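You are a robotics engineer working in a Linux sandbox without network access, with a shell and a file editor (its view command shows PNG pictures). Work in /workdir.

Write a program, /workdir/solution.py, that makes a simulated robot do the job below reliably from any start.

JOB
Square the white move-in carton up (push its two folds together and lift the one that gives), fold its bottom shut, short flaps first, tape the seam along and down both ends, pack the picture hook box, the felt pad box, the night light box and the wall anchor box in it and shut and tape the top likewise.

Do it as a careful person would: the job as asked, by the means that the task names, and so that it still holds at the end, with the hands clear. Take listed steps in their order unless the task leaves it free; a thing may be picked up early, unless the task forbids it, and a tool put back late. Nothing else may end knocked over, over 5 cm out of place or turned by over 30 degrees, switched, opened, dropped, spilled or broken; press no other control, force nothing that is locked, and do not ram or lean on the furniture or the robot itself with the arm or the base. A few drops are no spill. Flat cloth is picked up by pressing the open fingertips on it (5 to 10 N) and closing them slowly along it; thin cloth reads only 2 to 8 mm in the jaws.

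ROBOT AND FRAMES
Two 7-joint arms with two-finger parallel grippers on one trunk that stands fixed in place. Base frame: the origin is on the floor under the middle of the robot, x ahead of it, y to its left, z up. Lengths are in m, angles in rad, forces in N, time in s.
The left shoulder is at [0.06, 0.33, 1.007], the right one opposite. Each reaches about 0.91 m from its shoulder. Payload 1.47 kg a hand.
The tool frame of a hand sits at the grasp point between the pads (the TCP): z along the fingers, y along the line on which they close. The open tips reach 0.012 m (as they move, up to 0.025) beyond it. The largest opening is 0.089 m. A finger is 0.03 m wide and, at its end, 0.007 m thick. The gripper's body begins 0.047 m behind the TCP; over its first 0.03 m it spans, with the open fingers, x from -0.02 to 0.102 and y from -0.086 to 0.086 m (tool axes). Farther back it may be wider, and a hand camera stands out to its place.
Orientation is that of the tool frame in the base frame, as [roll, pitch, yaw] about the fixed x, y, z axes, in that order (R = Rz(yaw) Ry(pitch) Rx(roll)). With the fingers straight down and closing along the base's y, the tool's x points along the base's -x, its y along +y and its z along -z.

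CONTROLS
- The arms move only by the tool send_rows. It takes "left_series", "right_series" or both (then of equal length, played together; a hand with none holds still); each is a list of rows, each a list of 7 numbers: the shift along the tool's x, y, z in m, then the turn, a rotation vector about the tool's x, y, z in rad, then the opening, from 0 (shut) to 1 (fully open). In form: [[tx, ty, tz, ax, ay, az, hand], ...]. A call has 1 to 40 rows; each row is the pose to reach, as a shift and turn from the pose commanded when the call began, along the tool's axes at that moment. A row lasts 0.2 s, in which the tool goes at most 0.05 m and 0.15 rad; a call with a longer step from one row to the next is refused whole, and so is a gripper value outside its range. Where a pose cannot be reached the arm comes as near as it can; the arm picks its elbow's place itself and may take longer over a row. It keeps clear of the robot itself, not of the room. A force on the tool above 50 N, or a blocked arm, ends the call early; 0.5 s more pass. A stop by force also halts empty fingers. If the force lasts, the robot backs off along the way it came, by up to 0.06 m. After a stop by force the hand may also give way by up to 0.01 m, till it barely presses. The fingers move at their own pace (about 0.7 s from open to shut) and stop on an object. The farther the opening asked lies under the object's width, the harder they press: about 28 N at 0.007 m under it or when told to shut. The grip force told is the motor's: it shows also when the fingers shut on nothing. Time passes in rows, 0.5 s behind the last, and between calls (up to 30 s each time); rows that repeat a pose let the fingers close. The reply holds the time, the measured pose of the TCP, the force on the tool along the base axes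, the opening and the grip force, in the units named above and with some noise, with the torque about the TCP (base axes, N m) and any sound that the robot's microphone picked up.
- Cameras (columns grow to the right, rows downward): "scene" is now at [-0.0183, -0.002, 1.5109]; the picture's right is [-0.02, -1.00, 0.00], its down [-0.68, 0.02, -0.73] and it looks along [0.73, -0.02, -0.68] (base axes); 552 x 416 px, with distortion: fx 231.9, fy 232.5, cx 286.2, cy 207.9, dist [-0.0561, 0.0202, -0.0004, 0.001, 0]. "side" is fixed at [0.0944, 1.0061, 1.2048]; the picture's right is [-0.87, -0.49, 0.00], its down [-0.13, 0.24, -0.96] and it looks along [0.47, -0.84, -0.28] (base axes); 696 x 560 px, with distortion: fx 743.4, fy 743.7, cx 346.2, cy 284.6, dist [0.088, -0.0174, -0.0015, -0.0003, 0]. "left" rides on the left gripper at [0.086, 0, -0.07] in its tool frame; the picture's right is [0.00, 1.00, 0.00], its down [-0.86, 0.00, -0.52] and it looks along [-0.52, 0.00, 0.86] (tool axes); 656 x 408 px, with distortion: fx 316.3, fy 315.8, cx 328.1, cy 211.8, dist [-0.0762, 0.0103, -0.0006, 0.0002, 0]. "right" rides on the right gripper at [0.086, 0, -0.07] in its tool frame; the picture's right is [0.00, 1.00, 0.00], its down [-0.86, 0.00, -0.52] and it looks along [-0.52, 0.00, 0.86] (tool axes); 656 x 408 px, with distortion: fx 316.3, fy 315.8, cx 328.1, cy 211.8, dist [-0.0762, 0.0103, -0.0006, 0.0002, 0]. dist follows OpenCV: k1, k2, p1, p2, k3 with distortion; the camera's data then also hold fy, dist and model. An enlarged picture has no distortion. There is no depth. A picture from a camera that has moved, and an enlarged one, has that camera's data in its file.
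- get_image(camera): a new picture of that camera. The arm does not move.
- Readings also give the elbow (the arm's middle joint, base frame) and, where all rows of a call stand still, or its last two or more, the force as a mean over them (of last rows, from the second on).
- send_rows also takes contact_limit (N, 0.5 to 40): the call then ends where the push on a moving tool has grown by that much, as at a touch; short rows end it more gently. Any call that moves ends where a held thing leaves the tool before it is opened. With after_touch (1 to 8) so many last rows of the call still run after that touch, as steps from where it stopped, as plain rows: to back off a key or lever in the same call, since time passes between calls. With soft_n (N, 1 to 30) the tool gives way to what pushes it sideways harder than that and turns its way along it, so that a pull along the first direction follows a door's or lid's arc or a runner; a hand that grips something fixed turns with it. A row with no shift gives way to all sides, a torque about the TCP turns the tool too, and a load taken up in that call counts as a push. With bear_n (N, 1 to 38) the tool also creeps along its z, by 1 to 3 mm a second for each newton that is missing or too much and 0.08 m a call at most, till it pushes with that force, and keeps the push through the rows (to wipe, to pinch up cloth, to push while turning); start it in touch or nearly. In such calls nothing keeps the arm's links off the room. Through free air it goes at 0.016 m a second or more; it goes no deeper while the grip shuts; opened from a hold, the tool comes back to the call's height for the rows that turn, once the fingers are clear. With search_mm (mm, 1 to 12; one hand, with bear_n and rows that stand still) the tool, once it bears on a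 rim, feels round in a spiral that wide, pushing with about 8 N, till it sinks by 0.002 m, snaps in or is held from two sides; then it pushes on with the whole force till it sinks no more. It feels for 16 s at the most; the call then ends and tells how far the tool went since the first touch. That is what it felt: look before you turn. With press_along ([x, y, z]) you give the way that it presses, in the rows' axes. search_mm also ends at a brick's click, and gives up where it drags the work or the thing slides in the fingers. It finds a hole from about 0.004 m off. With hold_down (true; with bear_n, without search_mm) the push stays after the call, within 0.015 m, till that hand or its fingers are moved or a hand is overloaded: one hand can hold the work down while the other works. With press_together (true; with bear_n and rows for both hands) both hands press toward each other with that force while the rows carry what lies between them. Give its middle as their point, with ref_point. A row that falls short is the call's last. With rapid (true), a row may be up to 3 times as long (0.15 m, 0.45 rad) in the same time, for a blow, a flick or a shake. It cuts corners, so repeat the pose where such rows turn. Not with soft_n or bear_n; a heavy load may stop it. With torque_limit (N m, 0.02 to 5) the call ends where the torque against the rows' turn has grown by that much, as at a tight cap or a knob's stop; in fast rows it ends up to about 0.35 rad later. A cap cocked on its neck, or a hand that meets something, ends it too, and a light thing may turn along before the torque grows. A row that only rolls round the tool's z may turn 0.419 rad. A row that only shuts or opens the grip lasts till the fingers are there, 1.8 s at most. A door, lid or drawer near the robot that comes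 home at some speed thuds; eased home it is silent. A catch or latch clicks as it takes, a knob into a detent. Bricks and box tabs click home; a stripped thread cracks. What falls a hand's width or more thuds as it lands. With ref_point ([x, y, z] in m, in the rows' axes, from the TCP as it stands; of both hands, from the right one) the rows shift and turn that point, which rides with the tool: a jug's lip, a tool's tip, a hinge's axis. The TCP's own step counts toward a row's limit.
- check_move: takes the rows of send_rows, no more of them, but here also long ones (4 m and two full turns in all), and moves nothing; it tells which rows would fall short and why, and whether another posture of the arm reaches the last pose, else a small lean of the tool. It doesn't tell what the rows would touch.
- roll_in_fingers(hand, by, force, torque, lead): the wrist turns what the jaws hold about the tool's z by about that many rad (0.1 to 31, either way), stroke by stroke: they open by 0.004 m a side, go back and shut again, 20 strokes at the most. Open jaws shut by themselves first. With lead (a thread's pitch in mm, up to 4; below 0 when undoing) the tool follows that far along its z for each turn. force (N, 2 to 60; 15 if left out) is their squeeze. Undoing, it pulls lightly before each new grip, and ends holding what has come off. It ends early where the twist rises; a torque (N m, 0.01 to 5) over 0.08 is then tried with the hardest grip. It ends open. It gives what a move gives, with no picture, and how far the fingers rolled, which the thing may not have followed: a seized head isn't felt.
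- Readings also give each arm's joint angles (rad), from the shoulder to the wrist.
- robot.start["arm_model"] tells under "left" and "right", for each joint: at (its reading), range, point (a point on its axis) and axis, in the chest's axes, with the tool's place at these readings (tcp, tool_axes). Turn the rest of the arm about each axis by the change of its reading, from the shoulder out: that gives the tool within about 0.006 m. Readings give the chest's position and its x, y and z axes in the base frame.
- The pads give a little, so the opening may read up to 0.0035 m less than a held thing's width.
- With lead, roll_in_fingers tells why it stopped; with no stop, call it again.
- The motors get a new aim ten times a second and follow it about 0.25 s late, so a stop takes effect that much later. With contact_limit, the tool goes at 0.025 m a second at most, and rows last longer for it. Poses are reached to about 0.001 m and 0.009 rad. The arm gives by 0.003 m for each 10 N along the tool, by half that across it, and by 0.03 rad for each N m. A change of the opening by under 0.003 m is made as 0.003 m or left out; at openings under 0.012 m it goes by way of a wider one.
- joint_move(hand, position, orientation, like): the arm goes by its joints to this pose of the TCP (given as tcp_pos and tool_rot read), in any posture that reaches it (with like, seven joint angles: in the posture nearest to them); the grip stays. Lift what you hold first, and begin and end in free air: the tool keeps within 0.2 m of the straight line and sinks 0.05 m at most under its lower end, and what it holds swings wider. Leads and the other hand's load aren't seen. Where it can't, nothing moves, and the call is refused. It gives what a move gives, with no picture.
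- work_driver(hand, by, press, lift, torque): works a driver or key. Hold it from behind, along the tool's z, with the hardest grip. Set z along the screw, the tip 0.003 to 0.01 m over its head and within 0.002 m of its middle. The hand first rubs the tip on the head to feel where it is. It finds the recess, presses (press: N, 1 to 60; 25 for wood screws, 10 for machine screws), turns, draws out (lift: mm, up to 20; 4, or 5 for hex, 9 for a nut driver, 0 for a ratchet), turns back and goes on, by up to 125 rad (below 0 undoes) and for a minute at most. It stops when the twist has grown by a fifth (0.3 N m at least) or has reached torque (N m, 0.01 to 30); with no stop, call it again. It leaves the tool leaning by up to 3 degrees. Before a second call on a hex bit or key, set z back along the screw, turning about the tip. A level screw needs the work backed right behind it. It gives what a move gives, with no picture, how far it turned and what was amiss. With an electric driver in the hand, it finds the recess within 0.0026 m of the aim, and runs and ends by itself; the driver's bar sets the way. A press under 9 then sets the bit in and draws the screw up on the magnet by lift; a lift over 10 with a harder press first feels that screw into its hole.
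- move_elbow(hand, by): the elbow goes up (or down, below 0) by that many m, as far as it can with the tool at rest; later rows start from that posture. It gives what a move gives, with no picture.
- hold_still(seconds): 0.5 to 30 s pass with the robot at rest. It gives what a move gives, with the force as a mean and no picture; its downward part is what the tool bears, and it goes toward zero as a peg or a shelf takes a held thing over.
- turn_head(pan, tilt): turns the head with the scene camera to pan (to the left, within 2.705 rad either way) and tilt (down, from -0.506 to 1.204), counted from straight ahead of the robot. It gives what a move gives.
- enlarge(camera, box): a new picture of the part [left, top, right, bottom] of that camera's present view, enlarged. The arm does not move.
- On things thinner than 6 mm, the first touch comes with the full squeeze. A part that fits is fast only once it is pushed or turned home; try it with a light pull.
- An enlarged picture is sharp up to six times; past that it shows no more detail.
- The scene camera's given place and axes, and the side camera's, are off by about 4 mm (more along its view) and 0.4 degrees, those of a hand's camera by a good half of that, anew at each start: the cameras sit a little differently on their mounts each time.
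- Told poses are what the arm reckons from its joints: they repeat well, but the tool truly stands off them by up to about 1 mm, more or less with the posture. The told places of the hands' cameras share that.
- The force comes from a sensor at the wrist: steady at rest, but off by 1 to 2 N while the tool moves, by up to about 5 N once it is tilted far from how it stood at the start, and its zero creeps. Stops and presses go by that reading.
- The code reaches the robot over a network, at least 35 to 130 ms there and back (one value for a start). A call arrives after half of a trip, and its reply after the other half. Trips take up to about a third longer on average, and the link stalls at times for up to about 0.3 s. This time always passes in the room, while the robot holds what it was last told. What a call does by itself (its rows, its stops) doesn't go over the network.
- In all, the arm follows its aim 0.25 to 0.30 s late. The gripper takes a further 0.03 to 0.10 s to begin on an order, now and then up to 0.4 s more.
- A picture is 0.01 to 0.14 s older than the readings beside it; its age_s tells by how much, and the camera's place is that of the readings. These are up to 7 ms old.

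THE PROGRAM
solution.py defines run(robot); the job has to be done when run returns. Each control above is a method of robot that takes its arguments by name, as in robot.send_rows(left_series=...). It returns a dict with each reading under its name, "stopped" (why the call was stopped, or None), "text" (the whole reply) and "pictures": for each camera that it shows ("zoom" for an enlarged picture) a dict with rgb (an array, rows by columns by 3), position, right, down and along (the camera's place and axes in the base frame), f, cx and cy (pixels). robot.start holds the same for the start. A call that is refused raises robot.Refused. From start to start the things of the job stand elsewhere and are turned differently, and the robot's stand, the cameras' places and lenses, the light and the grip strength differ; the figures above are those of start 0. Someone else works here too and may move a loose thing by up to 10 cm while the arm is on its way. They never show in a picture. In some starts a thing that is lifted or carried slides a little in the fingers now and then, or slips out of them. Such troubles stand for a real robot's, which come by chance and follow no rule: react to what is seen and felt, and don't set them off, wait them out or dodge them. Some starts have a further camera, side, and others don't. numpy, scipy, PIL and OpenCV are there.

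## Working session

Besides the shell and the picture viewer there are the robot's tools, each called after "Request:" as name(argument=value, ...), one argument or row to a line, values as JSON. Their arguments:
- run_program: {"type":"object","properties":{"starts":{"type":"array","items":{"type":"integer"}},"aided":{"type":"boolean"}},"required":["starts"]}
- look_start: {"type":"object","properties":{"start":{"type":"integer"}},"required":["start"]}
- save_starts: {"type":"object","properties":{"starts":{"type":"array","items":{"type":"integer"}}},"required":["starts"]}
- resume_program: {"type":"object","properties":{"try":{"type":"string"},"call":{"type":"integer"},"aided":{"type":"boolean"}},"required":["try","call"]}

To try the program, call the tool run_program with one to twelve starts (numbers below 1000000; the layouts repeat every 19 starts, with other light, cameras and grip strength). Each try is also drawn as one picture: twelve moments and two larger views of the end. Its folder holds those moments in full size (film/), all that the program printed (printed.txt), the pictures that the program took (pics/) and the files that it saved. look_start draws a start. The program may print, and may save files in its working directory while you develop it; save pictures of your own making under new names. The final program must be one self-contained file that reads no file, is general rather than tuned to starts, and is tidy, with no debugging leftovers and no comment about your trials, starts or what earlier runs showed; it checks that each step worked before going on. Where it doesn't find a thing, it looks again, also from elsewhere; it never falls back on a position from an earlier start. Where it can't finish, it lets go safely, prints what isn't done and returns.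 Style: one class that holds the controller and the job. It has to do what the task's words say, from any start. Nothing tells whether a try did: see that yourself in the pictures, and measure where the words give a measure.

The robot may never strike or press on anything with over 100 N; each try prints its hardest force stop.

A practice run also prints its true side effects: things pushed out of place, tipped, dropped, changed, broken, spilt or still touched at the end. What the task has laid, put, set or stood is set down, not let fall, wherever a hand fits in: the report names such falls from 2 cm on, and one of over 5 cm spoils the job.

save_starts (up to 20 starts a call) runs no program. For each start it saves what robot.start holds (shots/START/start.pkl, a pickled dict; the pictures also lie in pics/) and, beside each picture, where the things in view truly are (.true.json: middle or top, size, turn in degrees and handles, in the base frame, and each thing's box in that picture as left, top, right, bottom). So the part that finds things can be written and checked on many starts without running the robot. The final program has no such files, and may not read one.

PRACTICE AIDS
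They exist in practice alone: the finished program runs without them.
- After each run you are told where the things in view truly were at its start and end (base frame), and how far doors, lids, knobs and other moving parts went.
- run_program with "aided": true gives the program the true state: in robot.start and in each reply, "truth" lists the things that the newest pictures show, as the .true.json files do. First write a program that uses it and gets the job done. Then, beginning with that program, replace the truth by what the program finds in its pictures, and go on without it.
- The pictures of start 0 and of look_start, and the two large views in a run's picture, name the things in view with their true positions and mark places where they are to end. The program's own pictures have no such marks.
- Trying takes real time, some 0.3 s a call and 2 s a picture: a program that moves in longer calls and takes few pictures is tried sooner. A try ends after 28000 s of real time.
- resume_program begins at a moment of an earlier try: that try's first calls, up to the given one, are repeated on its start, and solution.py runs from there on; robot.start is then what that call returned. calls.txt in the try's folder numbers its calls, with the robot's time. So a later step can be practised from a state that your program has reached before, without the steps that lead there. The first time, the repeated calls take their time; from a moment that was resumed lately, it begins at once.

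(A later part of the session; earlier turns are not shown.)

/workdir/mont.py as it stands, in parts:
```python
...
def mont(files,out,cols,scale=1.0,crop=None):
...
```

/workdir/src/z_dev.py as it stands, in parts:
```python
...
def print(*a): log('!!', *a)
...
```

Request:
run_program(
  starts=[114,115,116,117,118,119,120,121,122,123,124,125],
)

```text
start 114: the program ran to its end; ended at 1015 s after 521 calls; force stops 0; side effects: none; picture: runs/092_start114/film.png
truly, at the start (base frame, m): picture hook box middle [0.805, 0.281, 0.766], turned -172.0 degrees; white move-in carton inside top [0.645, -0.23, 0.818], turned -90.0 degrees; felt pad box middle [0.69, 0.264, 0.763], turned -172.0 degrees; night light box middle [0.82, 0.182, 0.768], turned -172.0 degrees; wall anchor box middle [0.705, 0.165, 0.765], turned -172.0 degrees; white move-in carton left bottom flap middle [0.605, -0.195, 0.748], turned to 0.0 degrees (shut 90.0, open 0.0); white move-in carton front bottom flap middle [0.601, -0.23, 0.742], turned to 0.0 degrees (shut 90.0, open 0.0); white move-in carton back bottom flap middle [0.601, -0.38, 0.751], turned to 0.0 degrees (shut 90.0, open 0.0); white move-in carton left wall middle [0.69, -0.195, 0.748], turned to 2.0 degrees (shut 90.0, open 0.0); white move-in carton right bottom flap middle [0.605, -0.415, 0.744], turned to -0.0 degrees (shut 90.0, open 0.0)
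truly, at the end (base frame, m): white move-in carton middle [0.616, -0.229, 0.792], turned 163.0 degrees; picture hook box middle [0.678, -0.189, 0.764], turned 73.0 degrees; white move-in carton inside top [0.639, -0.156, 0.748], turned 163.0 degrees; felt pad box middle [0.608, -0.171, 0.76], turned 73.0 degrees; night light box middle [0.684, -0.19, 0.8], turned 73.0 degrees; wall anchor box middle [0.612, -0.171, 0.79], turned 73.0 degrees
truly, parts that move: white move-in carton left bottom flap turns from 90 (shut) to 0 (open) degrees: 0 at the start, 0 to 156.7 on the way, 89.7 at the end; white move-in carton front bottom flap turns from 90 (shut) to 0 (open) degrees: 0 at the start, -0.3 to 90.4 on the way, 90 at the end; white move-in carton back bottom flap turns from 90 (shut) to 0 (open) degrees: 0 at the start, -1.5 to 90.4 on the way, 90 at the end; white move-in carton left wall turns from 90 (shut) to 0 (open) degrees: 2 at the start, 2 to 135 on the way, 87.6 at the end; white move-in carton right bottom flap turns from 90 (shut) to 0 (open) degrees: -0 at the start, -0 to 150.6 on the way, 89.7 at the end; white move-in carton back wall turns from 90 (shut) to 0 (open) degrees: 178 at the start, 45 to 178 on the way, 92.4 at the end; white move-in carton right wall turns from 90 (shut) to 0 (open) degrees: 2 at the start, 2 to 135 on the way, 87.6 at the end; white move-in carton back top flap turns from 90 (shut) to 0 (open) degrees: 0 at the start, -59.2 to 90.8 on the way, 90.3 at the end
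Trouble: the tape gun has slid too far in the hand
The carton is packed and taped.

start 115: the program ran to its end; ended at 901 s after 459 calls; force stops 0; side effects: none; picture: runs/092_start115/film.png
truly, at the start (base frame, m): white move-in carton middle [0.59, -0.23, 0.742], turned -90.0 degrees; picture hook box middle [0.652, 0.213, 0.766], turned -79.0 degrees; white move-in carton inside top [0.545, -0.23, 0.818], turned -90.0 degrees; felt pad box middle [0.674, 0.099, 0.763], turned -79.0 degrees; night light box middle [0.75, 0.233, 0.768], turned -79.0 degrees; wall anchor box middle [0.772, 0.119, 0.765], turned -79.0 degrees; white move-in carton left bottom flap middle [0.505, -0.195, 0.748], turned to 0.0 degrees (shut 90.0, open 0.0); white move-in carton front bottom flap middle [0.501, -0.23, 0.742], turned to 0.0 degrees (shut 90.0, open 0.0); white move-in carton left wall middle [0.59, -0.195, 0.748], turned to 2.0 degrees (shut 90.0, open 0.0); white move-in carton back bottom flap middle [0.501, -0.38, 0.751], turned to 0.0 degrees (shut 90.0, open 0.0); white move-in carton right bottom flap middle [0.505, -0.415, 0.744], turned to -0.0 degrees (shut 90.0, open 0.0); white move-in carton back wall middle [0.59, -0.38, 0.751], turned to 178.0 degrees (shut 90.0, open 0.0); white move-in carton left top flap middle [0.675, -0.195, 0.748], turned to 0.0 degrees (shut 90.0, open 0.0); white move-in carton front top flap middle [0.679, -0.23, 0.742], turned to 0.0 degrees (shut 90.0, open 0.0)
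truly, at the end (base frame, m): white move-in carton middle [0.566, -0.193, 0.792], turned 153.0 degrees; picture hook box middle [0.634, -0.164, 0.764], turned -116.0 degrees; white move-in carton inside top [0.601, -0.124, 0.748], turned 153.0 degrees; felt pad box middle [0.57, -0.134, 0.76], turned -117.0 degrees; night light box middle [0.64, -0.167, 0.8], turned -117.0 degrees; wall anchor box middle [0.575, -0.134, 0.79], turned -117.0 degrees; red tape gun middle [0.619, -0.574, 0.769], turned 0.0 degrees
truly, parts that move: white move-in carton left bottom flap turns from 90 (shut) to 0 (open) degrees: 0 at the start, 0 to 154.5 on the way, 89.7 at the end; white move-in carton front bottom flap turns from 90 (shut) to 0 (open) degrees: 0 at the start, -0.2 to 90.4 on the way, 90 at the end; white move-in carton left wall turns from 90 (shut) to 0 (open) degrees: 2 at the start, 2 to 135 on the way, 87.6 at the end; white move-in carton back bottom flap turns from 90 (shut) to 0 (open) degrees: 0 at the start, -1.5 to 90.4 on the way, 90 at the end; white move-in carton right bottom flap turns from 90 (shut) to 0 (open) degrees: -0 at the start, -0 to 152.6 on the way, 89.7 at the end; white move-in carton back wall turns from 90 (shut) to 0 (open) degrees: 178 at the start, 45 to 178 on the way, 92.4 at the end; white move-in carton left top flap turns from 90 (shut) to 0 (open) degrees: 0 at the start, 0 to 104.7 on the way, 89.9 at the end; white move-in carton front top flap turns from 90 (shut) to 0 (open) degrees: 0 at the start, -109.5 to 90.3 on the way, 90.2 at the end
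The carton is packed and taped.

start 116: the program ran to its end; ended at 907 s after 458 calls; force stops 0; side effects: none; picture: runs/092_start116/film.png
truly, at the start (base frame, m): picture hook box middle [0.672, 0.096, 0.766], turned 56.0 degrees; white move-in carton inside top [0.644, -0.146, 0.818], turned -96.0 degrees; felt pad box middle [0.738, 0.192, 0.763], turned 56.0 degrees; night light box middle [0.59, 0.153, 0.768], turned 56.0 degrees; wall anchor box middle [0.655, 0.248, 0.765], turned 56.0 degrees; white move-in carton back bottom flap middle [0.583, -0.29, 0.751], turned to 0.0 degrees (shut 90.0, open 0.0); white move-in carton right bottom flap middle [0.583, -0.325, 0.744], turned to -0.0 degrees (shut 90.0, open 0.0); white move-in carton front bottom flap middle [0.6, -0.141, 0.742], turned to 0.0 degrees (shut 90.0, open 0.0); white move-in carton back wall middle [0.671, -0.3, 0.751], turned to 178.0 degrees (shut 90.0, open 0.0); white move-in carton right wall middle [0.667, -0.335, 0.744], turned to 2.0 degrees (shut 90.0, open 0.0); white move-in carton left bottom flap middle [0.608, -0.106, 0.748], turned to 0.0 degrees (shut 90.0, open 0.0); white move-in carton left wall middle [0.692, -0.116, 0.748], turned to 2.0 degrees (shut 90.0, open 0.0); white move-in carton back top flap middle [0.76, -0.31, 0.751], turned to 0.0 degrees (shut 90.0, open 0.0); white move-in carton right top flap middle [0.752, -0.344, 0.744], turned to -0.0 degrees (shut 90.0, open 0.0); white move-in carton front top flap middle [0.776, -0.161, 0.742], turned to 0.0 degrees (shut 90.0, open 0.0); spares board middle [0.664, 0.172, 0.744], turned 56.0 degrees
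truly, at the end (base frame, m): white move-in carton middle [0.604, -0.225, 0.792], turned 162.0 degrees; picture hook box middle [0.667, -0.185, 0.764], turned -107.0 degrees; white move-in carton inside top [0.628, -0.152, 0.748], turned 162.0 degrees; felt pad box middle [0.602, -0.161, 0.76], turned -107.0 degrees; night light box middle [0.672, -0.185, 0.8], turned 74.0 degrees; wall anchor box middle [0.605, -0.164, 0.79], turned -107.0 degrees
truly, parts that move: white move-in carton back bottom flap turns from 90 (shut) to 0 (open) degrees: 0 at the start, -1.5 to 90.4 on the way, 90 at the end; white move-in carton right bottom flap turns from 90 (shut) to 0 (open) degrees: -0 at the start, -0 to 152.2 on the way, 89.7 at the end; white move-in carton front bottom flap turns from 90 (shut) to 0 (open) degrees: 0 at the start, -0.1 to 90.5 on the way, 90 at the end; white move-in carton back wall turns from 90 (shut) to 0 (open) degrees: 178 at the start, 45 to 178 on the way, 91.3 at the end; white move-in carton right wall turns from 90 (shut) to 0 (open) degrees: 2 at the start, 2 to 135 on the way, 88.7 at the end; white move-in carton left bottom flap turns from 90 (shut) to 0 (open) degrees: 0 at the start, 0 to 155.5 on the way, 89.7 at the end; white move-in carton left wall turns from 90 (shut) to 0 (open) degrees: 2 at the start, 2 to 135 on the way, 88.7 at the end; white move-in carton back top flap turns from 90 (shut) to 0 (open) degrees: 0 at the start, -58.8 to 90.7 on the way, 90.3 at the end
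The carton is packed and taped.

start 117: the program ran to its end; ended at 1043 s after 544 calls; force stops 0; side effects: none; picture: runs/092_start117/film.png
truly, at the start (base frame, m): picture hook box middle [0.651, 0.128, 0.766], turned -91.0 degrees; white move-in carton inside top [0.553, -0.322, 0.818], turned -79.0 degrees; felt pad box middle [0.649, 0.012, 0.763], turned -91.0 degrees; night light box middle [0.751, 0.125, 0.768], turned -91.0 degrees; wall anchor box middle [0.749, 0.009, 0.765], turned -91.0 degrees; white move-in carton left bottom flap middle [0.507, -0.295, 0.748], turned to 0.0 degrees (shut 90.0, open 0.0); white move-in carton front bottom flap middle [0.509, -0.33, 0.742], turned to 0.0 degrees (shut 90.0, open 0.0); white move-in carton left wall middle [0.59, -0.279, 0.748], turned to 2.0 degrees (shut 90.0, open 0.0); white move-in carton back bottom flap middle [0.538, -0.477, 0.751], turned to 0.0 degrees (shut 90.0, open 0.0); white move-in carton right bottom flap middle [0.548, -0.511, 0.744], turned to -0.0 degrees (shut 90.0, open 0.0); white move-in carton back wall middle [0.625, -0.46, 0.751], turned to 178.0 degrees (shut 90.0, open 0.0); white move-in carton left top flap middle [0.673, -0.263, 0.748], turned to 0.0 degrees (shut 90.0, open 0.0); white move-in carton front top flap middle [0.684, -0.296, 0.742], turned to 0.0 degrees (shut 90.0, open 0.0); white move-in carton right wall middle [0.631, -0.495, 0.744], turned to 2.0 degrees (shut 90.0, open 0.0); white move-in carton back top flap middle [0.712, -0.444, 0.751], turned to 0.0 degrees (shut 90.0, open 0.0); white move-in carton right top flap middle [0.715, -0.479, 0.744], turned to -0.0 degrees (shut 90.0, open 0.0)
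truly, at the end (base frame, m): white move-in carton middle [0.583, -0.267, 0.792], turned 169.0 degrees; picture hook box middle [0.645, -0.218, 0.764], turned -101.0 degrees; white move-in carton inside top [0.598, -0.192, 0.748], turned 169.0 degrees; felt pad box middle [0.576, -0.207, 0.759], turned -101.0 degrees; night light box middle [0.647, -0.22, 0.8], turned -101.0 degrees; wall anchor box middle [0.581, -0.208, 0.79], turned -100.0 degrees
truly, parts that move: white move-in carton left bottom flap turns from 90 (shut) to 0 (open) degrees: 0 at the start, 0 to 157.5 on the way, 89.7 at the end; white move-in carton front bottom flap turns from 90 (shut) to 0 (open) degrees: 0 at the start, -0.5 to 90.5 on the way, 90 at the end; white move-in carton left wall turns from 90 (shut) to 0 (open) degrees: 2 at the start, 2 to 135 on the way, 88.3 at the end; white move-in carton back bottom flap turns from 90 (shut) to 0 (open) degrees: 0 at the start, -1.5 to 90.4 on the way, 90 at the end; white move-in carton right bottom flap turns from 90 (shut) to 0 (open) degrees: -0 at the start, -0 to 150.6 on the way, 89.7 at the end; white move-in carton back wall turns from 90 (shut) to 0 (open) degrees: 178 at the start, 45 to 178 on the way, 91.7 at the end; white move-in carton left top flap turns from 90 (shut) to 0 (open) degrees: 0 at the start, 0 to 104.6 on the way, 90 at the end; white move-in carton front top flap turns from 90 (shut) to 0 (open) degrees: 0 at the start, -108.6 to 90.3 on the way, 90.2 at the end
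Trouble: a long flap catches on the short ones
The carton is packed and taped.

start 118: the program ran to its end; ended at 923 s after 474 calls; force stops 0; side effects: none; picture: runs/092_start118/film.png
truly, at the start (base frame, m): white move-in carton middle [0.628, -0.256, 0.742], turned -120.0 degrees; picture hook box middle [0.729, 0.182, 0.766], turned 109.0 degrees; white move-in carton inside top [0.59, -0.234, 0.818], turned -120.0 degrees; felt pad box middle [0.691, 0.292, 0.763], turned 109.0 degrees; night light box middle [0.635, 0.149, 0.768], turned 109.0 degrees; wall anchor box middle [0.596, 0.258, 0.765], turned 109.0 degrees; white move-in carton back bottom flap middle [0.476, -0.342, 0.751], turned to 0.0 degrees (shut 90.0, open 0.0); white move-in carton front bottom flap middle [0.552, -0.212, 0.742], turned to 0.0 degrees (shut 90.0, open 0.0); white move-in carton right bottom flap middle [0.462, -0.374, 0.744], turned to -0.0 degrees (shut 90.0, open 0.0); white move-in carton left bottom flap middle [0.573, -0.183, 0.748], turned to 0.0 degrees (shut 90.0, open 0.0); white move-in carton back wall middle [0.553, -0.386, 0.751], turned to 178.0 degrees (shut 90.0, open 0.0); white move-in carton left wall middle [0.646, -0.226, 0.748], turned to 2.0 degrees (shut 90.0, open 0.0); white move-in carton back top flap middle [0.63, -0.431, 0.751], turned to 0.0 degrees (shut 90.0, open 0.0); white move-in carton front top flap middle [0.705, -0.301, 0.742], turned to 0.0 degrees (shut 90.0, open 0.0); white move-in carton left top flap middle [0.72, -0.269, 0.748], turned to 0.0 degrees (shut 90.0, open 0.0)
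truly, at the end (base frame, m): white move-in carton middle [0.592, -0.218, 0.792], turned 162.0 degrees; picture hook box middle [0.658, -0.177, 0.764], turned 71.0 degrees; white move-in carton inside top [0.616, -0.145, 0.748], turned 162.0 degrees; felt pad box middle [0.589, -0.156, 0.76], turned 72.0 degrees; night light box middle [0.66, -0.18, 0.8], turned 71.0 degrees; wall anchor box middle [0.595, -0.155, 0.79], turned 72.0 degrees; red tape gun middle [0.616, -0.573, 0.769], turned -14.0 degrees
truly, parts that move: white move-in carton back bottom flap turns from 90 (shut) to 0 (open) degrees: 0 at the start, -1.5 to 90.4 on the way, 90 at the end; white move-in carton front bottom flap turns from 90 (shut) to 0 (open) degrees: 0 at the start, -1.5 to 90.4 on the way, 90 at the end; white move-in carton right bottom flap turns from 90 (shut) to 0 (open) degrees: -0 at the start, -0 to 153.2 on the way, 89.7 at the end; white move-in carton left bottom flap turns from 90 (shut) to 0 (open) degrees: 0 at the start, 0 to 153.3 on the way, 89.7 at the end; white move-in carton back wall turns from 90 (shut) to 0 (open) degrees: 178 at the start, 45 to 178 on the way, 92.4 at the end; white move-in carton left wall turns from 90 (shut) to 0 (open) degrees: 2 at the start, 2 to 135 on the way, 87.6 at the end; white move-in carton back top flap turns from 90 (shut) to 0 (open) degrees: 0 at the start, -58.7 to 90.5 on the way, 90.3 at the end; white move-in carton front top flap turns from 90 (shut) to 0 (open) degrees: 0 at the start, -108.2 to 90.3 on the way, 90.2 at the end
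The carton is packed and taped.

start 119: the program ran to its end; ended at 996 s after 482 calls; force stops 0; side effects: none; picture: runs/092_start119/film.png
truly, at the start (base frame, m): picture hook box middle [0.794, 0.209, 0.766], turned -127.0 degrees; white move-in carton inside top [0.591, -0.152, 0.818], turned -87.0 degrees; felt pad box middle [0.724, 0.117, 0.763], turned -127.0 degrees; night light box middle [0.874, 0.149, 0.768], turned -127.0 degrees; wall anchor box middle [0.804, 0.056, 0.765], turned -127.0 degrees; white move-in carton front bottom flap middle [0.547, -0.154, 0.742], turned to 0.0 degrees (shut 90.0, open 0.0); white move-in carton left bottom flap middle [0.549, -0.119, 0.748], turned to 0.0 degrees (shut 90.0, open 0.0); white move-in carton back bottom flap middle [0.554, -0.304, 0.751], turned to 0.0 degrees (shut 90.0, open 0.0); white move-in carton right bottom flap middle [0.559, -0.339, 0.744], turned to -0.0 degrees (shut 90.0, open 0.0); white move-in carton left wall middle [0.634, -0.115, 0.748], turned to 2.0 degrees (shut 90.0, open 0.0); white move-in carton back wall middle [0.643, -0.3, 0.751], turned to 178.0 degrees (shut 90.0, open 0.0); white move-in carton right wall middle [0.644, -0.335, 0.744], turned to 2.0 degrees (shut 90.0, open 0.0); white move-in carton left top flap middle [0.718, -0.111, 0.748], turned to 0.0 degrees (shut 90.0, open 0.0); white move-in carton front top flap middle [0.724, -0.145, 0.742], turned to 0.0 degrees (shut 90.0, open 0.0); white move-in carton back top flap middle [0.731, -0.295, 0.751], turned to 0.0 degrees (shut 90.0, open 0.0); white move-in carton right top flap middle [0.729, -0.33, 0.744], turned to -0.0 degrees (shut 90.0, open 0.0)
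truly, at the end (base frame, m): white move-in carton middle [0.606, -0.226, 0.792], turned 163.0 degrees; picture hook box middle [0.672, -0.18, 0.764], turned 73.0 degrees; white move-in carton inside top [0.629, -0.153, 0.748], turned 163.0 degrees; felt pad box middle [0.601, -0.165, 0.76], turned 73.0 degrees; night light box middle [0.676, -0.185, 0.8], turned -106.0 degrees; wall anchor box middle [0.611, -0.162, 0.79], turned 73.0 degrees
truly, parts that move: white move-in carton front bottom flap turns from 90 (shut) to 0 (open) degrees: 0 at the start, 0 to 90.4 on the way, 90 at the end; white move-in carton left bottom flap turns from 90 (shut) to 0 (open) degrees: 0 at the start, 0 to 156.8 on the way, 89.7 at the end; white move-in carton back bottom flap turns from 90 (shut) to 0 (open) degrees: 0 at the start, -1.5 to 90.4 on the way, 90 at the end; white move-in carton right bottom flap turns from 90 (shut) to 0 (open) degrees: -0 at the start, -0 to 151.1 on the way, 89.7 at the end; white move-in carton left wall turns from 90 (shut) to 0 (open) degrees: 2 at the start, 2 to 135 on the way, 87.6 at the end; white move-in carton back wall turns from 90 (shut) to 0 (open) degrees: 178 at the start, 45 to 178 on the way, 92.4 at the end; white move-in carton right wall turns from 90 (shut) to 0 (open) degrees: 2 at the start, 2 to 135 on the way, 87.6 at the end; white move-in carton left top flap turns from 90 (shut) to 0 (open) degrees: 0 at the start, 0 to 104.6 on the way, 89.9 at the end
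The carton is packed and taped.

start 120: the program ran to its end; ended at 881 s after 448 calls; force stops 0; side effects: none; picture: runs/092_start120/film.png
truly, at the start (base frame, m): white move-in carton middle [0.666, -0.107, 0.742], turned -107.0 degrees; picture hook box middle [0.506, 0.244, 0.766], turned -17.0 degrees; white move-in carton inside top [0.624, -0.094, 0.818], turned -107.0 degrees; felt pad box middle [0.617, 0.21, 0.763], turned -17.0 degrees; night light box middle [0.536, 0.34, 0.768], turned -17.0 degrees; wall anchor box middle [0.647, 0.305, 0.765], turned -17.0 degrees; spares board middle [0.577, 0.275, 0.744], turned -17.0 degrees; white move-in carton back bottom flap middle [0.537, -0.224, 0.751], turned to 0.0 degrees (shut 90.0, open 0.0); white move-in carton front bottom flap middle [0.581, -0.081, 0.742], turned to 0.0 degrees (shut 90.0, open 0.0); white move-in carton left bottom flap middle [0.595, -0.048, 0.748], turned to 0.0 degrees (shut 90.0, open 0.0); white move-in carton right bottom flap middle [0.531, -0.259, 0.744], turned to -0.0 degrees (shut 90.0, open 0.0); white move-in carton back wall middle [0.622, -0.25, 0.751], turned to 178.0 degrees (shut 90.0, open 0.0); white move-in carton left wall middle [0.677, -0.073, 0.748], turned to 2.0 degrees (shut 90.0, open 0.0); white move-in carton back top flap middle [0.707, -0.276, 0.751], turned to 0.0 degrees (shut 90.0, open 0.0); white move-in carton left top flap middle [0.758, -0.098, 0.748], turned to 0.0 degrees (shut 90.0, open 0.0); white move-in carton front top flap middle [0.751, -0.133, 0.742], turned to 0.0 degrees (shut 90.0, open 0.0)
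truly, at the end (base frame, m): white move-in carton middle [0.614, -0.225, 0.792], turned 162.0 degrees; picture hook box middle [0.674, -0.186, 0.764], turned 73.0 degrees; white move-in carton inside top [0.637, -0.152, 0.748], turned 162.0 degrees; felt pad box middle [0.612, -0.162, 0.76], turned -107.0 degrees; night light box middle [0.681, -0.188, 0.8], turned -107.0 degrees; wall anchor box middle [0.612, -0.165, 0.79], turned -107.0 degrees; red tape gun middle [0.649, -0.517, 0.769], turned 21.0 degrees
truly, parts that move: white move-in carton back bottom flap turns from 90 (shut) to 0 (open) degrees: 0 at the start, -1.5 to 90.3 on the way, 90 at the end; white move-in carton front bottom flap turns from 90 (shut) to 0 (open) degrees: 0 at the start, -0.7 to 90.4 on the way, 90 at the end; white move-in carton left bottom flap turns from 90 (shut) to 0 (open) degrees: 0 at the start, 0 to 155.8 on the way, 89.7 at the end; white move-in carton right bottom flap turns from 90 (shut) to 0 (open) degrees: -0 at the start, -0 to 150 on the way, 89.7 at the end; white move-in carton back wall turns from 90 (shut) to 0 (open) degrees: 178 at the start, 45 to 178 on the way, 92.5 at the end; white move-in carton left wall turns from 90 (shut) to 0 (open) degrees: 2 at the start, 2 to 135 on the way, 87.5 at the end; white move-in carton back top flap turns from 90 (shut) to 0 (open) degrees: 0 at the start, -58.5 to 90.8 on the way, 90.3 at the end; white move-in carton left top flap turns from 90 (shut) to 0 (open) degrees: 0 at the start, 0 to 104.7 on the way, 90 at the end
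The carton is packed and taped.

start 121: the program ran to its end; ended at 944 s after 484 calls; force stops 0; side effects: none; picture: runs/092_start121/film.png
truly, at the start (base frame, m): white move-in carton middle [0.632, -0.18, 0.742], turned -96.0 degrees; picture hook box middle [0.693, 0.198, 0.766], turned 173.0 degrees; white move-in carton inside top [0.588, -0.175, 0.818], turned -96.0 degrees; felt pad box middle [0.577, 0.211, 0.763], turned 173.0 degrees; night light box middle [0.681, 0.099, 0.768], turned 173.0 degrees; wall anchor box middle [0.566, 0.112, 0.765], turned 173.0 degrees; white move-in carton left bottom flap middle [0.551, -0.136, 0.748], turned to 0.0 degrees (shut 90.0, open 0.0); white move-in carton front bottom flap middle [0.544, -0.171, 0.742], turned to 0.0 degrees (shut 90.0, open 0.0); spares board middle [0.629, 0.155, 0.744], turned 173.0 degrees; white move-in carton back bottom flap middle [0.529, -0.32, 0.751], turned to 0.0 degrees (shut 90.0, open 0.0); white move-in carton left wall middle [0.636, -0.145, 0.748], turned to 2.0 degrees (shut 90.0, open 0.0); white move-in carton right bottom flap middle [0.53, -0.355, 0.744], turned to -0.0 degrees (shut 90.0, open 0.0); white move-in carton back wall middle [0.618, -0.329, 0.751], turned to 178.0 degrees (shut 90.0, open 0.0); white move-in carton right wall middle [0.614, -0.364, 0.744], turned to 2.0 degrees (shut 90.0, open 0.0); white move-in carton left top flap middle [0.72, -0.153, 0.748], turned to 0.0 degrees (shut 90.0, open 0.0); white move-in carton front top flap middle [0.721, -0.188, 0.742], turned to 0.0 degrees (shut 90.0, open 0.0)
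truly, at the end (base frame, m): white move-in carton middle [0.608, -0.218, 0.792], turned 164.0 degrees; picture hook box middle [0.672, -0.175, 0.764], turned 75.0 degrees; white move-in carton inside top [0.629, -0.145, 0.748], turned 164.0 degrees; felt pad box middle [0.603, -0.157, 0.76], turned 75.0 degrees; night light box middle [0.676, -0.178, 0.8], turned 74.0 degrees; wall anchor box middle [0.606, -0.16, 0.79], turned -105.0 degrees; red tape gun middle [0.579, -0.522, 0.769], turned 0.0 degrees
truly, parts that move: white move-in carton left bottom flap turns from 90 (shut) to 0 (open) degrees: 0 at the start, 0 to 161.7 on the way, 89.7 at the end; white move-in carton front bottom flap turns from 90 (shut) to 0 (open) degrees: 0 at the start, -0.6 to 90.5 on the way, 90 at the end; white move-in carton back bottom flap turns from 90 (shut) to 0 (open) degrees: 0 at the start, -1.5 to 90.4 on the way, 90 at the end; white move-in carton left wall turns from 90 (shut) to 0 (open) degrees: 2 at the start, 2 to 135 on the way, 88.1 at the end; white move-in carton right bottom flap turns from 90 (shut) to 0 (open) degrees: -0 at the start, -0 to 148.2 on the way, 89.7 at the end; white move-in carton back wall turns from 90 (shut) to 0 (open) degrees: 178 at the start, 45 to 178 on the way, 91.9 at the end; white move-in carton right wall turns from 90 (shut) to 0 (open) degrees: 2 at the start, 2 to 135 on the way, 88.1 at the end; white move-in carton left top flap turns from 90 (shut) to 0 (open) degrees: 0 at the start, 0 to 104.7 on the way, 90 at the end
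The carton is packed and taped.

start 122: the program ran to its end; ended at 979 s after 485 calls; force stops 0; side effects: none; picture: runs/092_start122/film.png
truly, at the start (base frame, m): white move-in carton middle [0.69, -0.18, 0.742], turned -90.0 degrees; picture hook box middle [0.639, 0.158, 0.766], turned 39.0 degrees; white move-in carton inside top [0.645, -0.18, 0.818], turned -90.0 degrees; felt pad box middle [0.73, 0.23, 0.763], turned 39.0 degrees; night light box middle [0.577, 0.235, 0.768], turned 39.0 degrees; wall anchor box middle [0.667, 0.308, 0.765], turned 39.0 degrees; white move-in carton left bottom flap middle [0.605, -0.145, 0.748], turned to 0.0 degrees (shut 90.0, open 0.0); white move-in carton front bottom flap middle [0.601, -0.18, 0.742], turned to 0.0 degrees (shut 90.0, open 0.0); white move-in carton back bottom flap middle [0.601, -0.33, 0.751], turned to 0.0 degrees (shut 90.0, open 0.0); white move-in carton left wall middle [0.69, -0.145, 0.748], turned to 2.0 degrees (shut 90.0, open 0.0); white move-in carton right bottom flap middle [0.605, -0.365, 0.744], turned to -0.0 degrees (shut 90.0, open 0.0); white move-in carton back wall middle [0.69, -0.33, 0.751], turned to 178.0 degrees (shut 90.0, open 0.0); white move-in carton left top flap middle [0.775, -0.145, 0.748], turned to 0.0 degrees (shut 90.0, open 0.0); white move-in carton front top flap middle [0.779, -0.18, 0.742], turned to 0.0 degrees (shut 90.0, open 0.0)
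truly, at the end (base frame, m): white move-in carton middle [0.617, -0.233, 0.792], turned 162.0 degrees; picture hook box middle [0.681, -0.19, 0.764], turned -107.0 degrees; white move-in carton inside top [0.641, -0.16, 0.748], turned 162.0 degrees; felt pad box middle [0.615, -0.169, 0.76], turned -108.0 degrees; night light box middle [0.684, -0.197, 0.8], turned -107.0 degrees; wall anchor box middle [0.618, -0.175, 0.79], turned -108.0 degrees
truly, parts that move: white move-in carton left bottom flap turns from 90 (shut) to 0 (open) degrees: 0 at the start, 0 to 162.5 on the way, 89.7 at the end; white move-in carton front bottom flap turns from 90 (shut) to 0 (open) degrees: 0 at the start, -0.1 to 90.4 on the way, 90 at the end; white move-in carton back bottom flap turns from 90 (shut) to 0 (open) degrees: 0 at the start, -1.5 to 90.3 on the way, 90 at the end; white move-in carton left wall turns from 90 (shut) to 0 (open) degrees: 2 at the start, 2 to 135 on the way, 87.6 at the end; white move-in carton right bottom flap turns from 90 (shut) to 0 (open) degrees: -0 at the start, -0 to 147.4 on the way, 89.7 at the end; white move-in carton back wall turns from 90 (shut) to 0 (open) degrees: 178 at the start, 45 to 178 on the way, 92.4 at the end; white move-in carton left top flap turns from 90 (shut) to 0 (open) degrees: 0 at the start, 0 to 104.7 on the way, 90 at the end; white move-in carton front top flap turns from 90 (shut) to 0 (open) degrees: 0 at the start, -109.1 to 90.3 on the way, 90.2 at the end
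The carton is packed and taped.

start 123: the program ran to its end; ended at 944 s after 486 calls; force stops 0; side effects: none; picture: runs/092_start123/film.png
truly, at the start (base frame, m): picture hook box middle [0.69, 0.113, 0.766], turned -175.0 degrees; white move-in carton inside top [0.601, -0.226, 0.818], turned -100.0 degrees; felt pad box middle [0.575, 0.103, 0.763], turned -175.0 degrees; night light box middle [0.699, 0.013, 0.768], turned -175.0 degrees; wall anchor box middle [0.583, 0.003, 0.765], turned -175.0 degrees; white move-in carton front bottom flap middle [0.557, -0.219, 0.742], turned to 0.0 degrees (shut 90.0, open 0.0); white move-in carton back bottom flap middle [0.532, -0.366, 0.751], turned to 0.0 degrees (shut 90.0, open 0.0); white move-in carton left bottom flap middle [0.567, -0.185, 0.748], turned to 0.0 degrees (shut 90.0, open 0.0); white move-in carton right bottom flap middle [0.53, -0.402, 0.744], turned to -0.0 degrees (shut 90.0, open 0.0); white move-in carton left wall middle [0.651, -0.199, 0.748], turned to 2.0 degrees (shut 90.0, open 0.0); white move-in carton back wall middle [0.62, -0.381, 0.751], turned to 178.0 degrees (shut 90.0, open 0.0); white move-in carton right wall middle [0.614, -0.416, 0.744], turned to 2.0 degrees (shut 90.0, open 0.0)
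truly, at the end (base frame, m): white move-in carton middle [0.565, -0.289, 0.792], turned 167.0 degrees; picture hook box middle [0.623, -0.25, 0.764], turned 79.0 degrees; white move-in carton inside top [0.583, -0.214, 0.748], turned 167.0 degrees; felt pad box middle [0.556, -0.23, 0.76], turned 78.0 degrees; night light box middle [0.628, -0.245, 0.8], turned 78.0 degrees; wall anchor box middle [0.558, -0.231, 0.79], turned 77.0 degrees; red tape gun middle [0.586, -0.562, 0.769], turned 7.0 degrees
truly, parts that move: white move-in carton front bottom flap turns from 90 (shut) to 0 (open) degrees: 0 at the start, 0 to 90.4 on the way, 90 at the end; white move-in carton back bottom flap turns from 90 (shut) to 0 (open) degrees: 0 at the start, -1.5 to 90.3 on the way, 90 at the end; white move-in carton left bottom flap turns from 90 (shut) to 0 (open) degrees: 0 at the start, 0 to 157.5 on the way, 89.7 at the end; white move-in carton right bottom flap turns from 90 (shut) to 0 (open) degrees: -0 at the start, -0 to 148.7 on the way, 89.7 at the end; white move-in carton left wall turns from 90 (shut) to 0 (open) degrees: 2 at the start, 2 to 135 on the way, 87.6 at the end; white move-in carton back wall turns from 90 (shut) to 0 (open) degrees: 178 at the start, 45 to 178 on the way, 92.4 at the end; white move-in carton right wall turns from 90 (shut) to 0 (open) degrees: 2 at the start, 2 to 135 on the way, 87.6 at the end; white move-in carton back top flap turns from 90 (shut) to 0 (open) degrees: 0 at the start, -58.9 to 90.8 on the way, 90.3 at the end
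The carton is packed and taped.

start 124: the program ran to its end; ended at 967 s after 482 calls; force stops 0; side effects: none; picture: runs/092_start124/film.png
truly, at the start (base frame, m): white move-in carton middle [0.655, -0.277, 0.742], turned -106.0 degrees; picture hook box middle [0.63, 0.131, 0.766], turned 78.0 degrees; white move-in carton inside top [0.612, -0.265, 0.818], turned -106.0 degrees; felt pad box middle [0.655, 0.245, 0.763], turned 78.0 degrees; night light box middle [0.533, 0.152, 0.768], turned 78.0 degrees; wall anchor box middle [0.557, 0.266, 0.765], turned 78.0 degrees; white move-in carton front bottom flap middle [0.569, -0.252, 0.742], turned to 0.0 degrees (shut 90.0, open 0.0); white move-in carton left bottom flap middle [0.583, -0.22, 0.748], turned to 0.0 degrees (shut 90.0, open 0.0); white move-in carton back bottom flap middle [0.528, -0.396, 0.751], turned to 0.0 degrees (shut 90.0, open 0.0); white move-in carton right bottom flap middle [0.522, -0.431, 0.744], turned to -0.0 degrees (shut 90.0, open 0.0); white move-in carton left wall middle [0.664, -0.243, 0.748], turned to 2.0 degrees (shut 90.0, open 0.0); spares board middle [0.594, 0.198, 0.744], turned 78.0 degrees; white move-in carton back wall middle [0.613, -0.421, 0.751], turned to 178.0 degrees (shut 90.0, open 0.0)
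truly, at the end (base frame, m): white move-in carton middle [0.607, -0.232, 0.792], turned 163.0 degrees; picture hook box middle [0.668, -0.194, 0.764], turned 74.0 degrees; white move-in carton inside top [0.63, -0.158, 0.748], turned 163.0 degrees; felt pad box middle [0.603, -0.174, 0.76], turned -107.0 degrees; night light box middle [0.674, -0.198, 0.8], turned 73.0 degrees; wall anchor box middle [0.606, -0.176, 0.79], turned 72.0 degrees; red tape gun middle [0.674, -0.627, 0.769], turned 7.0 degrees
truly, parts that move: white move-in carton front bottom flap turns from 90 (shut) to 0 (open) degrees: 0 at the start, -0.3 to 90.5 on the way, 90 at the end; white move-in carton left bottom flap turns from 90 (shut) to 0 (open) degrees: 0 at the start, 0 to 154.6 on the way, 89.7 at the end; white move-in carton back bottom flap turns from 90 (shut) to 0 (open) degrees: 0 at the start, -1.5 to 90.4 on the way, 90 at the end; white move-in carton right bottom flap turns from 90 (shut) to 0 (open) degrees: -0 at the start, -0 to 153 on the way, 89.7 at the end; white move-in carton left wall turns from 90 (shut) to 0 (open) degrees: 2 at the start, 2 to 135 on the way, 88.4 at the end; white move-in carton back wall turns from 90 (shut) to 0 (open) degrees: 178 at the start, 45 to 178 on the way, 91.6 at the end; white move-in carton back top flap turns from 90 (shut) to 0 (open) degrees: 0 at the start, -58.8 to 91.1 on the way, 90.3 at the end; white move-in carton front top flap turns from 90 (shut) to 0 (open) degrees: 0 at the start, -108.8 to 90.3 on the way, 90.2 at the end
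The carton is packed and taped.

start 125: the program ran to its end; ended at 956 s after 476 calls; force stops 0; side effects: none; picture: runs/092_start125/film.png
truly, at the start (base frame, m): white move-in carton middle [0.59, -0.28, 0.742], turned -90.0 degrees; picture hook box middle [0.538, 0.032, 0.766], turned -79.0 degrees; white move-in carton inside top [0.545, -0.28, 0.818], turned -90.0 degrees; felt pad box middle [0.559, -0.082, 0.763], turned -79.0 degrees; night light box middle [0.636, 0.05, 0.768], turned -79.0 degrees; wall anchor box middle [0.657, -0.064, 0.765], turned -79.0 degrees; white move-in carton back bottom flap middle [0.501, -0.43, 0.751], turned to 0.0 degrees (shut 90.0, open 0.0); white move-in carton front bottom flap middle [0.501, -0.28, 0.742], turned to 0.0 degrees (shut 90.0, open 0.0); white move-in carton left bottom flap middle [0.505, -0.245, 0.748], turned to 0.0 degrees (shut 90.0, open 0.0); white move-in carton right bottom flap middle [0.505, -0.465, 0.744], turned to -0.0 degrees (shut 90.0, open 0.0); white move-in carton back wall middle [0.59, -0.43, 0.751], turned to 178.0 degrees (shut 90.0, open 0.0); white move-in carton left wall middle [0.59, -0.245, 0.748], turned to 2.0 degrees (shut 90.0, open 0.0); white move-in carton right wall middle [0.59, -0.465, 0.744], turned to 2.0 degrees (shut 90.0, open 0.0); white move-in carton back top flap middle [0.679, -0.43, 0.751], turned to 0.0 degrees (shut 90.0, open 0.0); white move-in carton front top flap middle [0.679, -0.28, 0.742], turned to 0.0 degrees (shut 90.0, open 0.0); white move-in carton left top flap middle [0.675, -0.245, 0.748], turned to 0.0 degrees (shut 90.0, open 0.0)
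truly, at the end (base frame, m): white move-in carton middle [0.549, -0.359, 0.792], turned 164.0 degrees; picture hook box middle [0.609, -0.318, 0.764], turned -105.0 degrees; white move-in carton inside top [0.57, -0.285, 0.748], turned 164.0 degrees; felt pad box middle [0.542, -0.299, 0.76], turned -105.0 degrees; night light box middle [0.617, -0.32, 0.8], turned -106.0 degrees; wall anchor box middle [0.547, -0.301, 0.79], turned -105.0 degrees; red tape gun middle [0.597, -0.617, 0.769], turned 15.0 degrees; white move-in carton front top flap middle [0.56, -0.322, 0.843], turned to 90.2 degrees (shut 90.0, open 0.0)
truly, parts that move: white move-in carton back bottom flap turns from 90 (shut) to 0 (open) degrees: 0 at the start, -1.5 to 90.3 on the way, 90 at the end; white move-in carton front bottom flap turns from 90 (shut) to 0 (open) degrees: 0 at the start, -0.1 to 90.4 on the way, 90 at the end; white move-in carton left bottom flap turns from 90 (shut) to 0 (open) degrees: 0 at the start, 0 to 158.3 on the way, 89.7 at the end; white move-in carton right bottom flap turns from 90 (shut) to 0 (open) degrees: -0 at the start, -0 to 149.3 on the way, 89.7 at the end; white move-in carton back wall turns from 90 (shut) to 0 (open) degrees: 178 at the start, 45 to 178 on the way, 92.5 at the end; white move-in carton left wall turns from 90 (shut) to 0 (open) degrees: 2 at the start, 2 to 135 on the way, 87.5 at the end; white move-in carton right wall turns from 90 (shut) to 0 (open) degrees: 2 at the start, 2 to 135 on the way, 87.5 at the end; white move-in carton back top flap turns from 90 (shut) to 0 (open) degrees: 0 at the start, -59.4 to 90.9 on the way, 90.3 at the end
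The carton is packed and taped.
```

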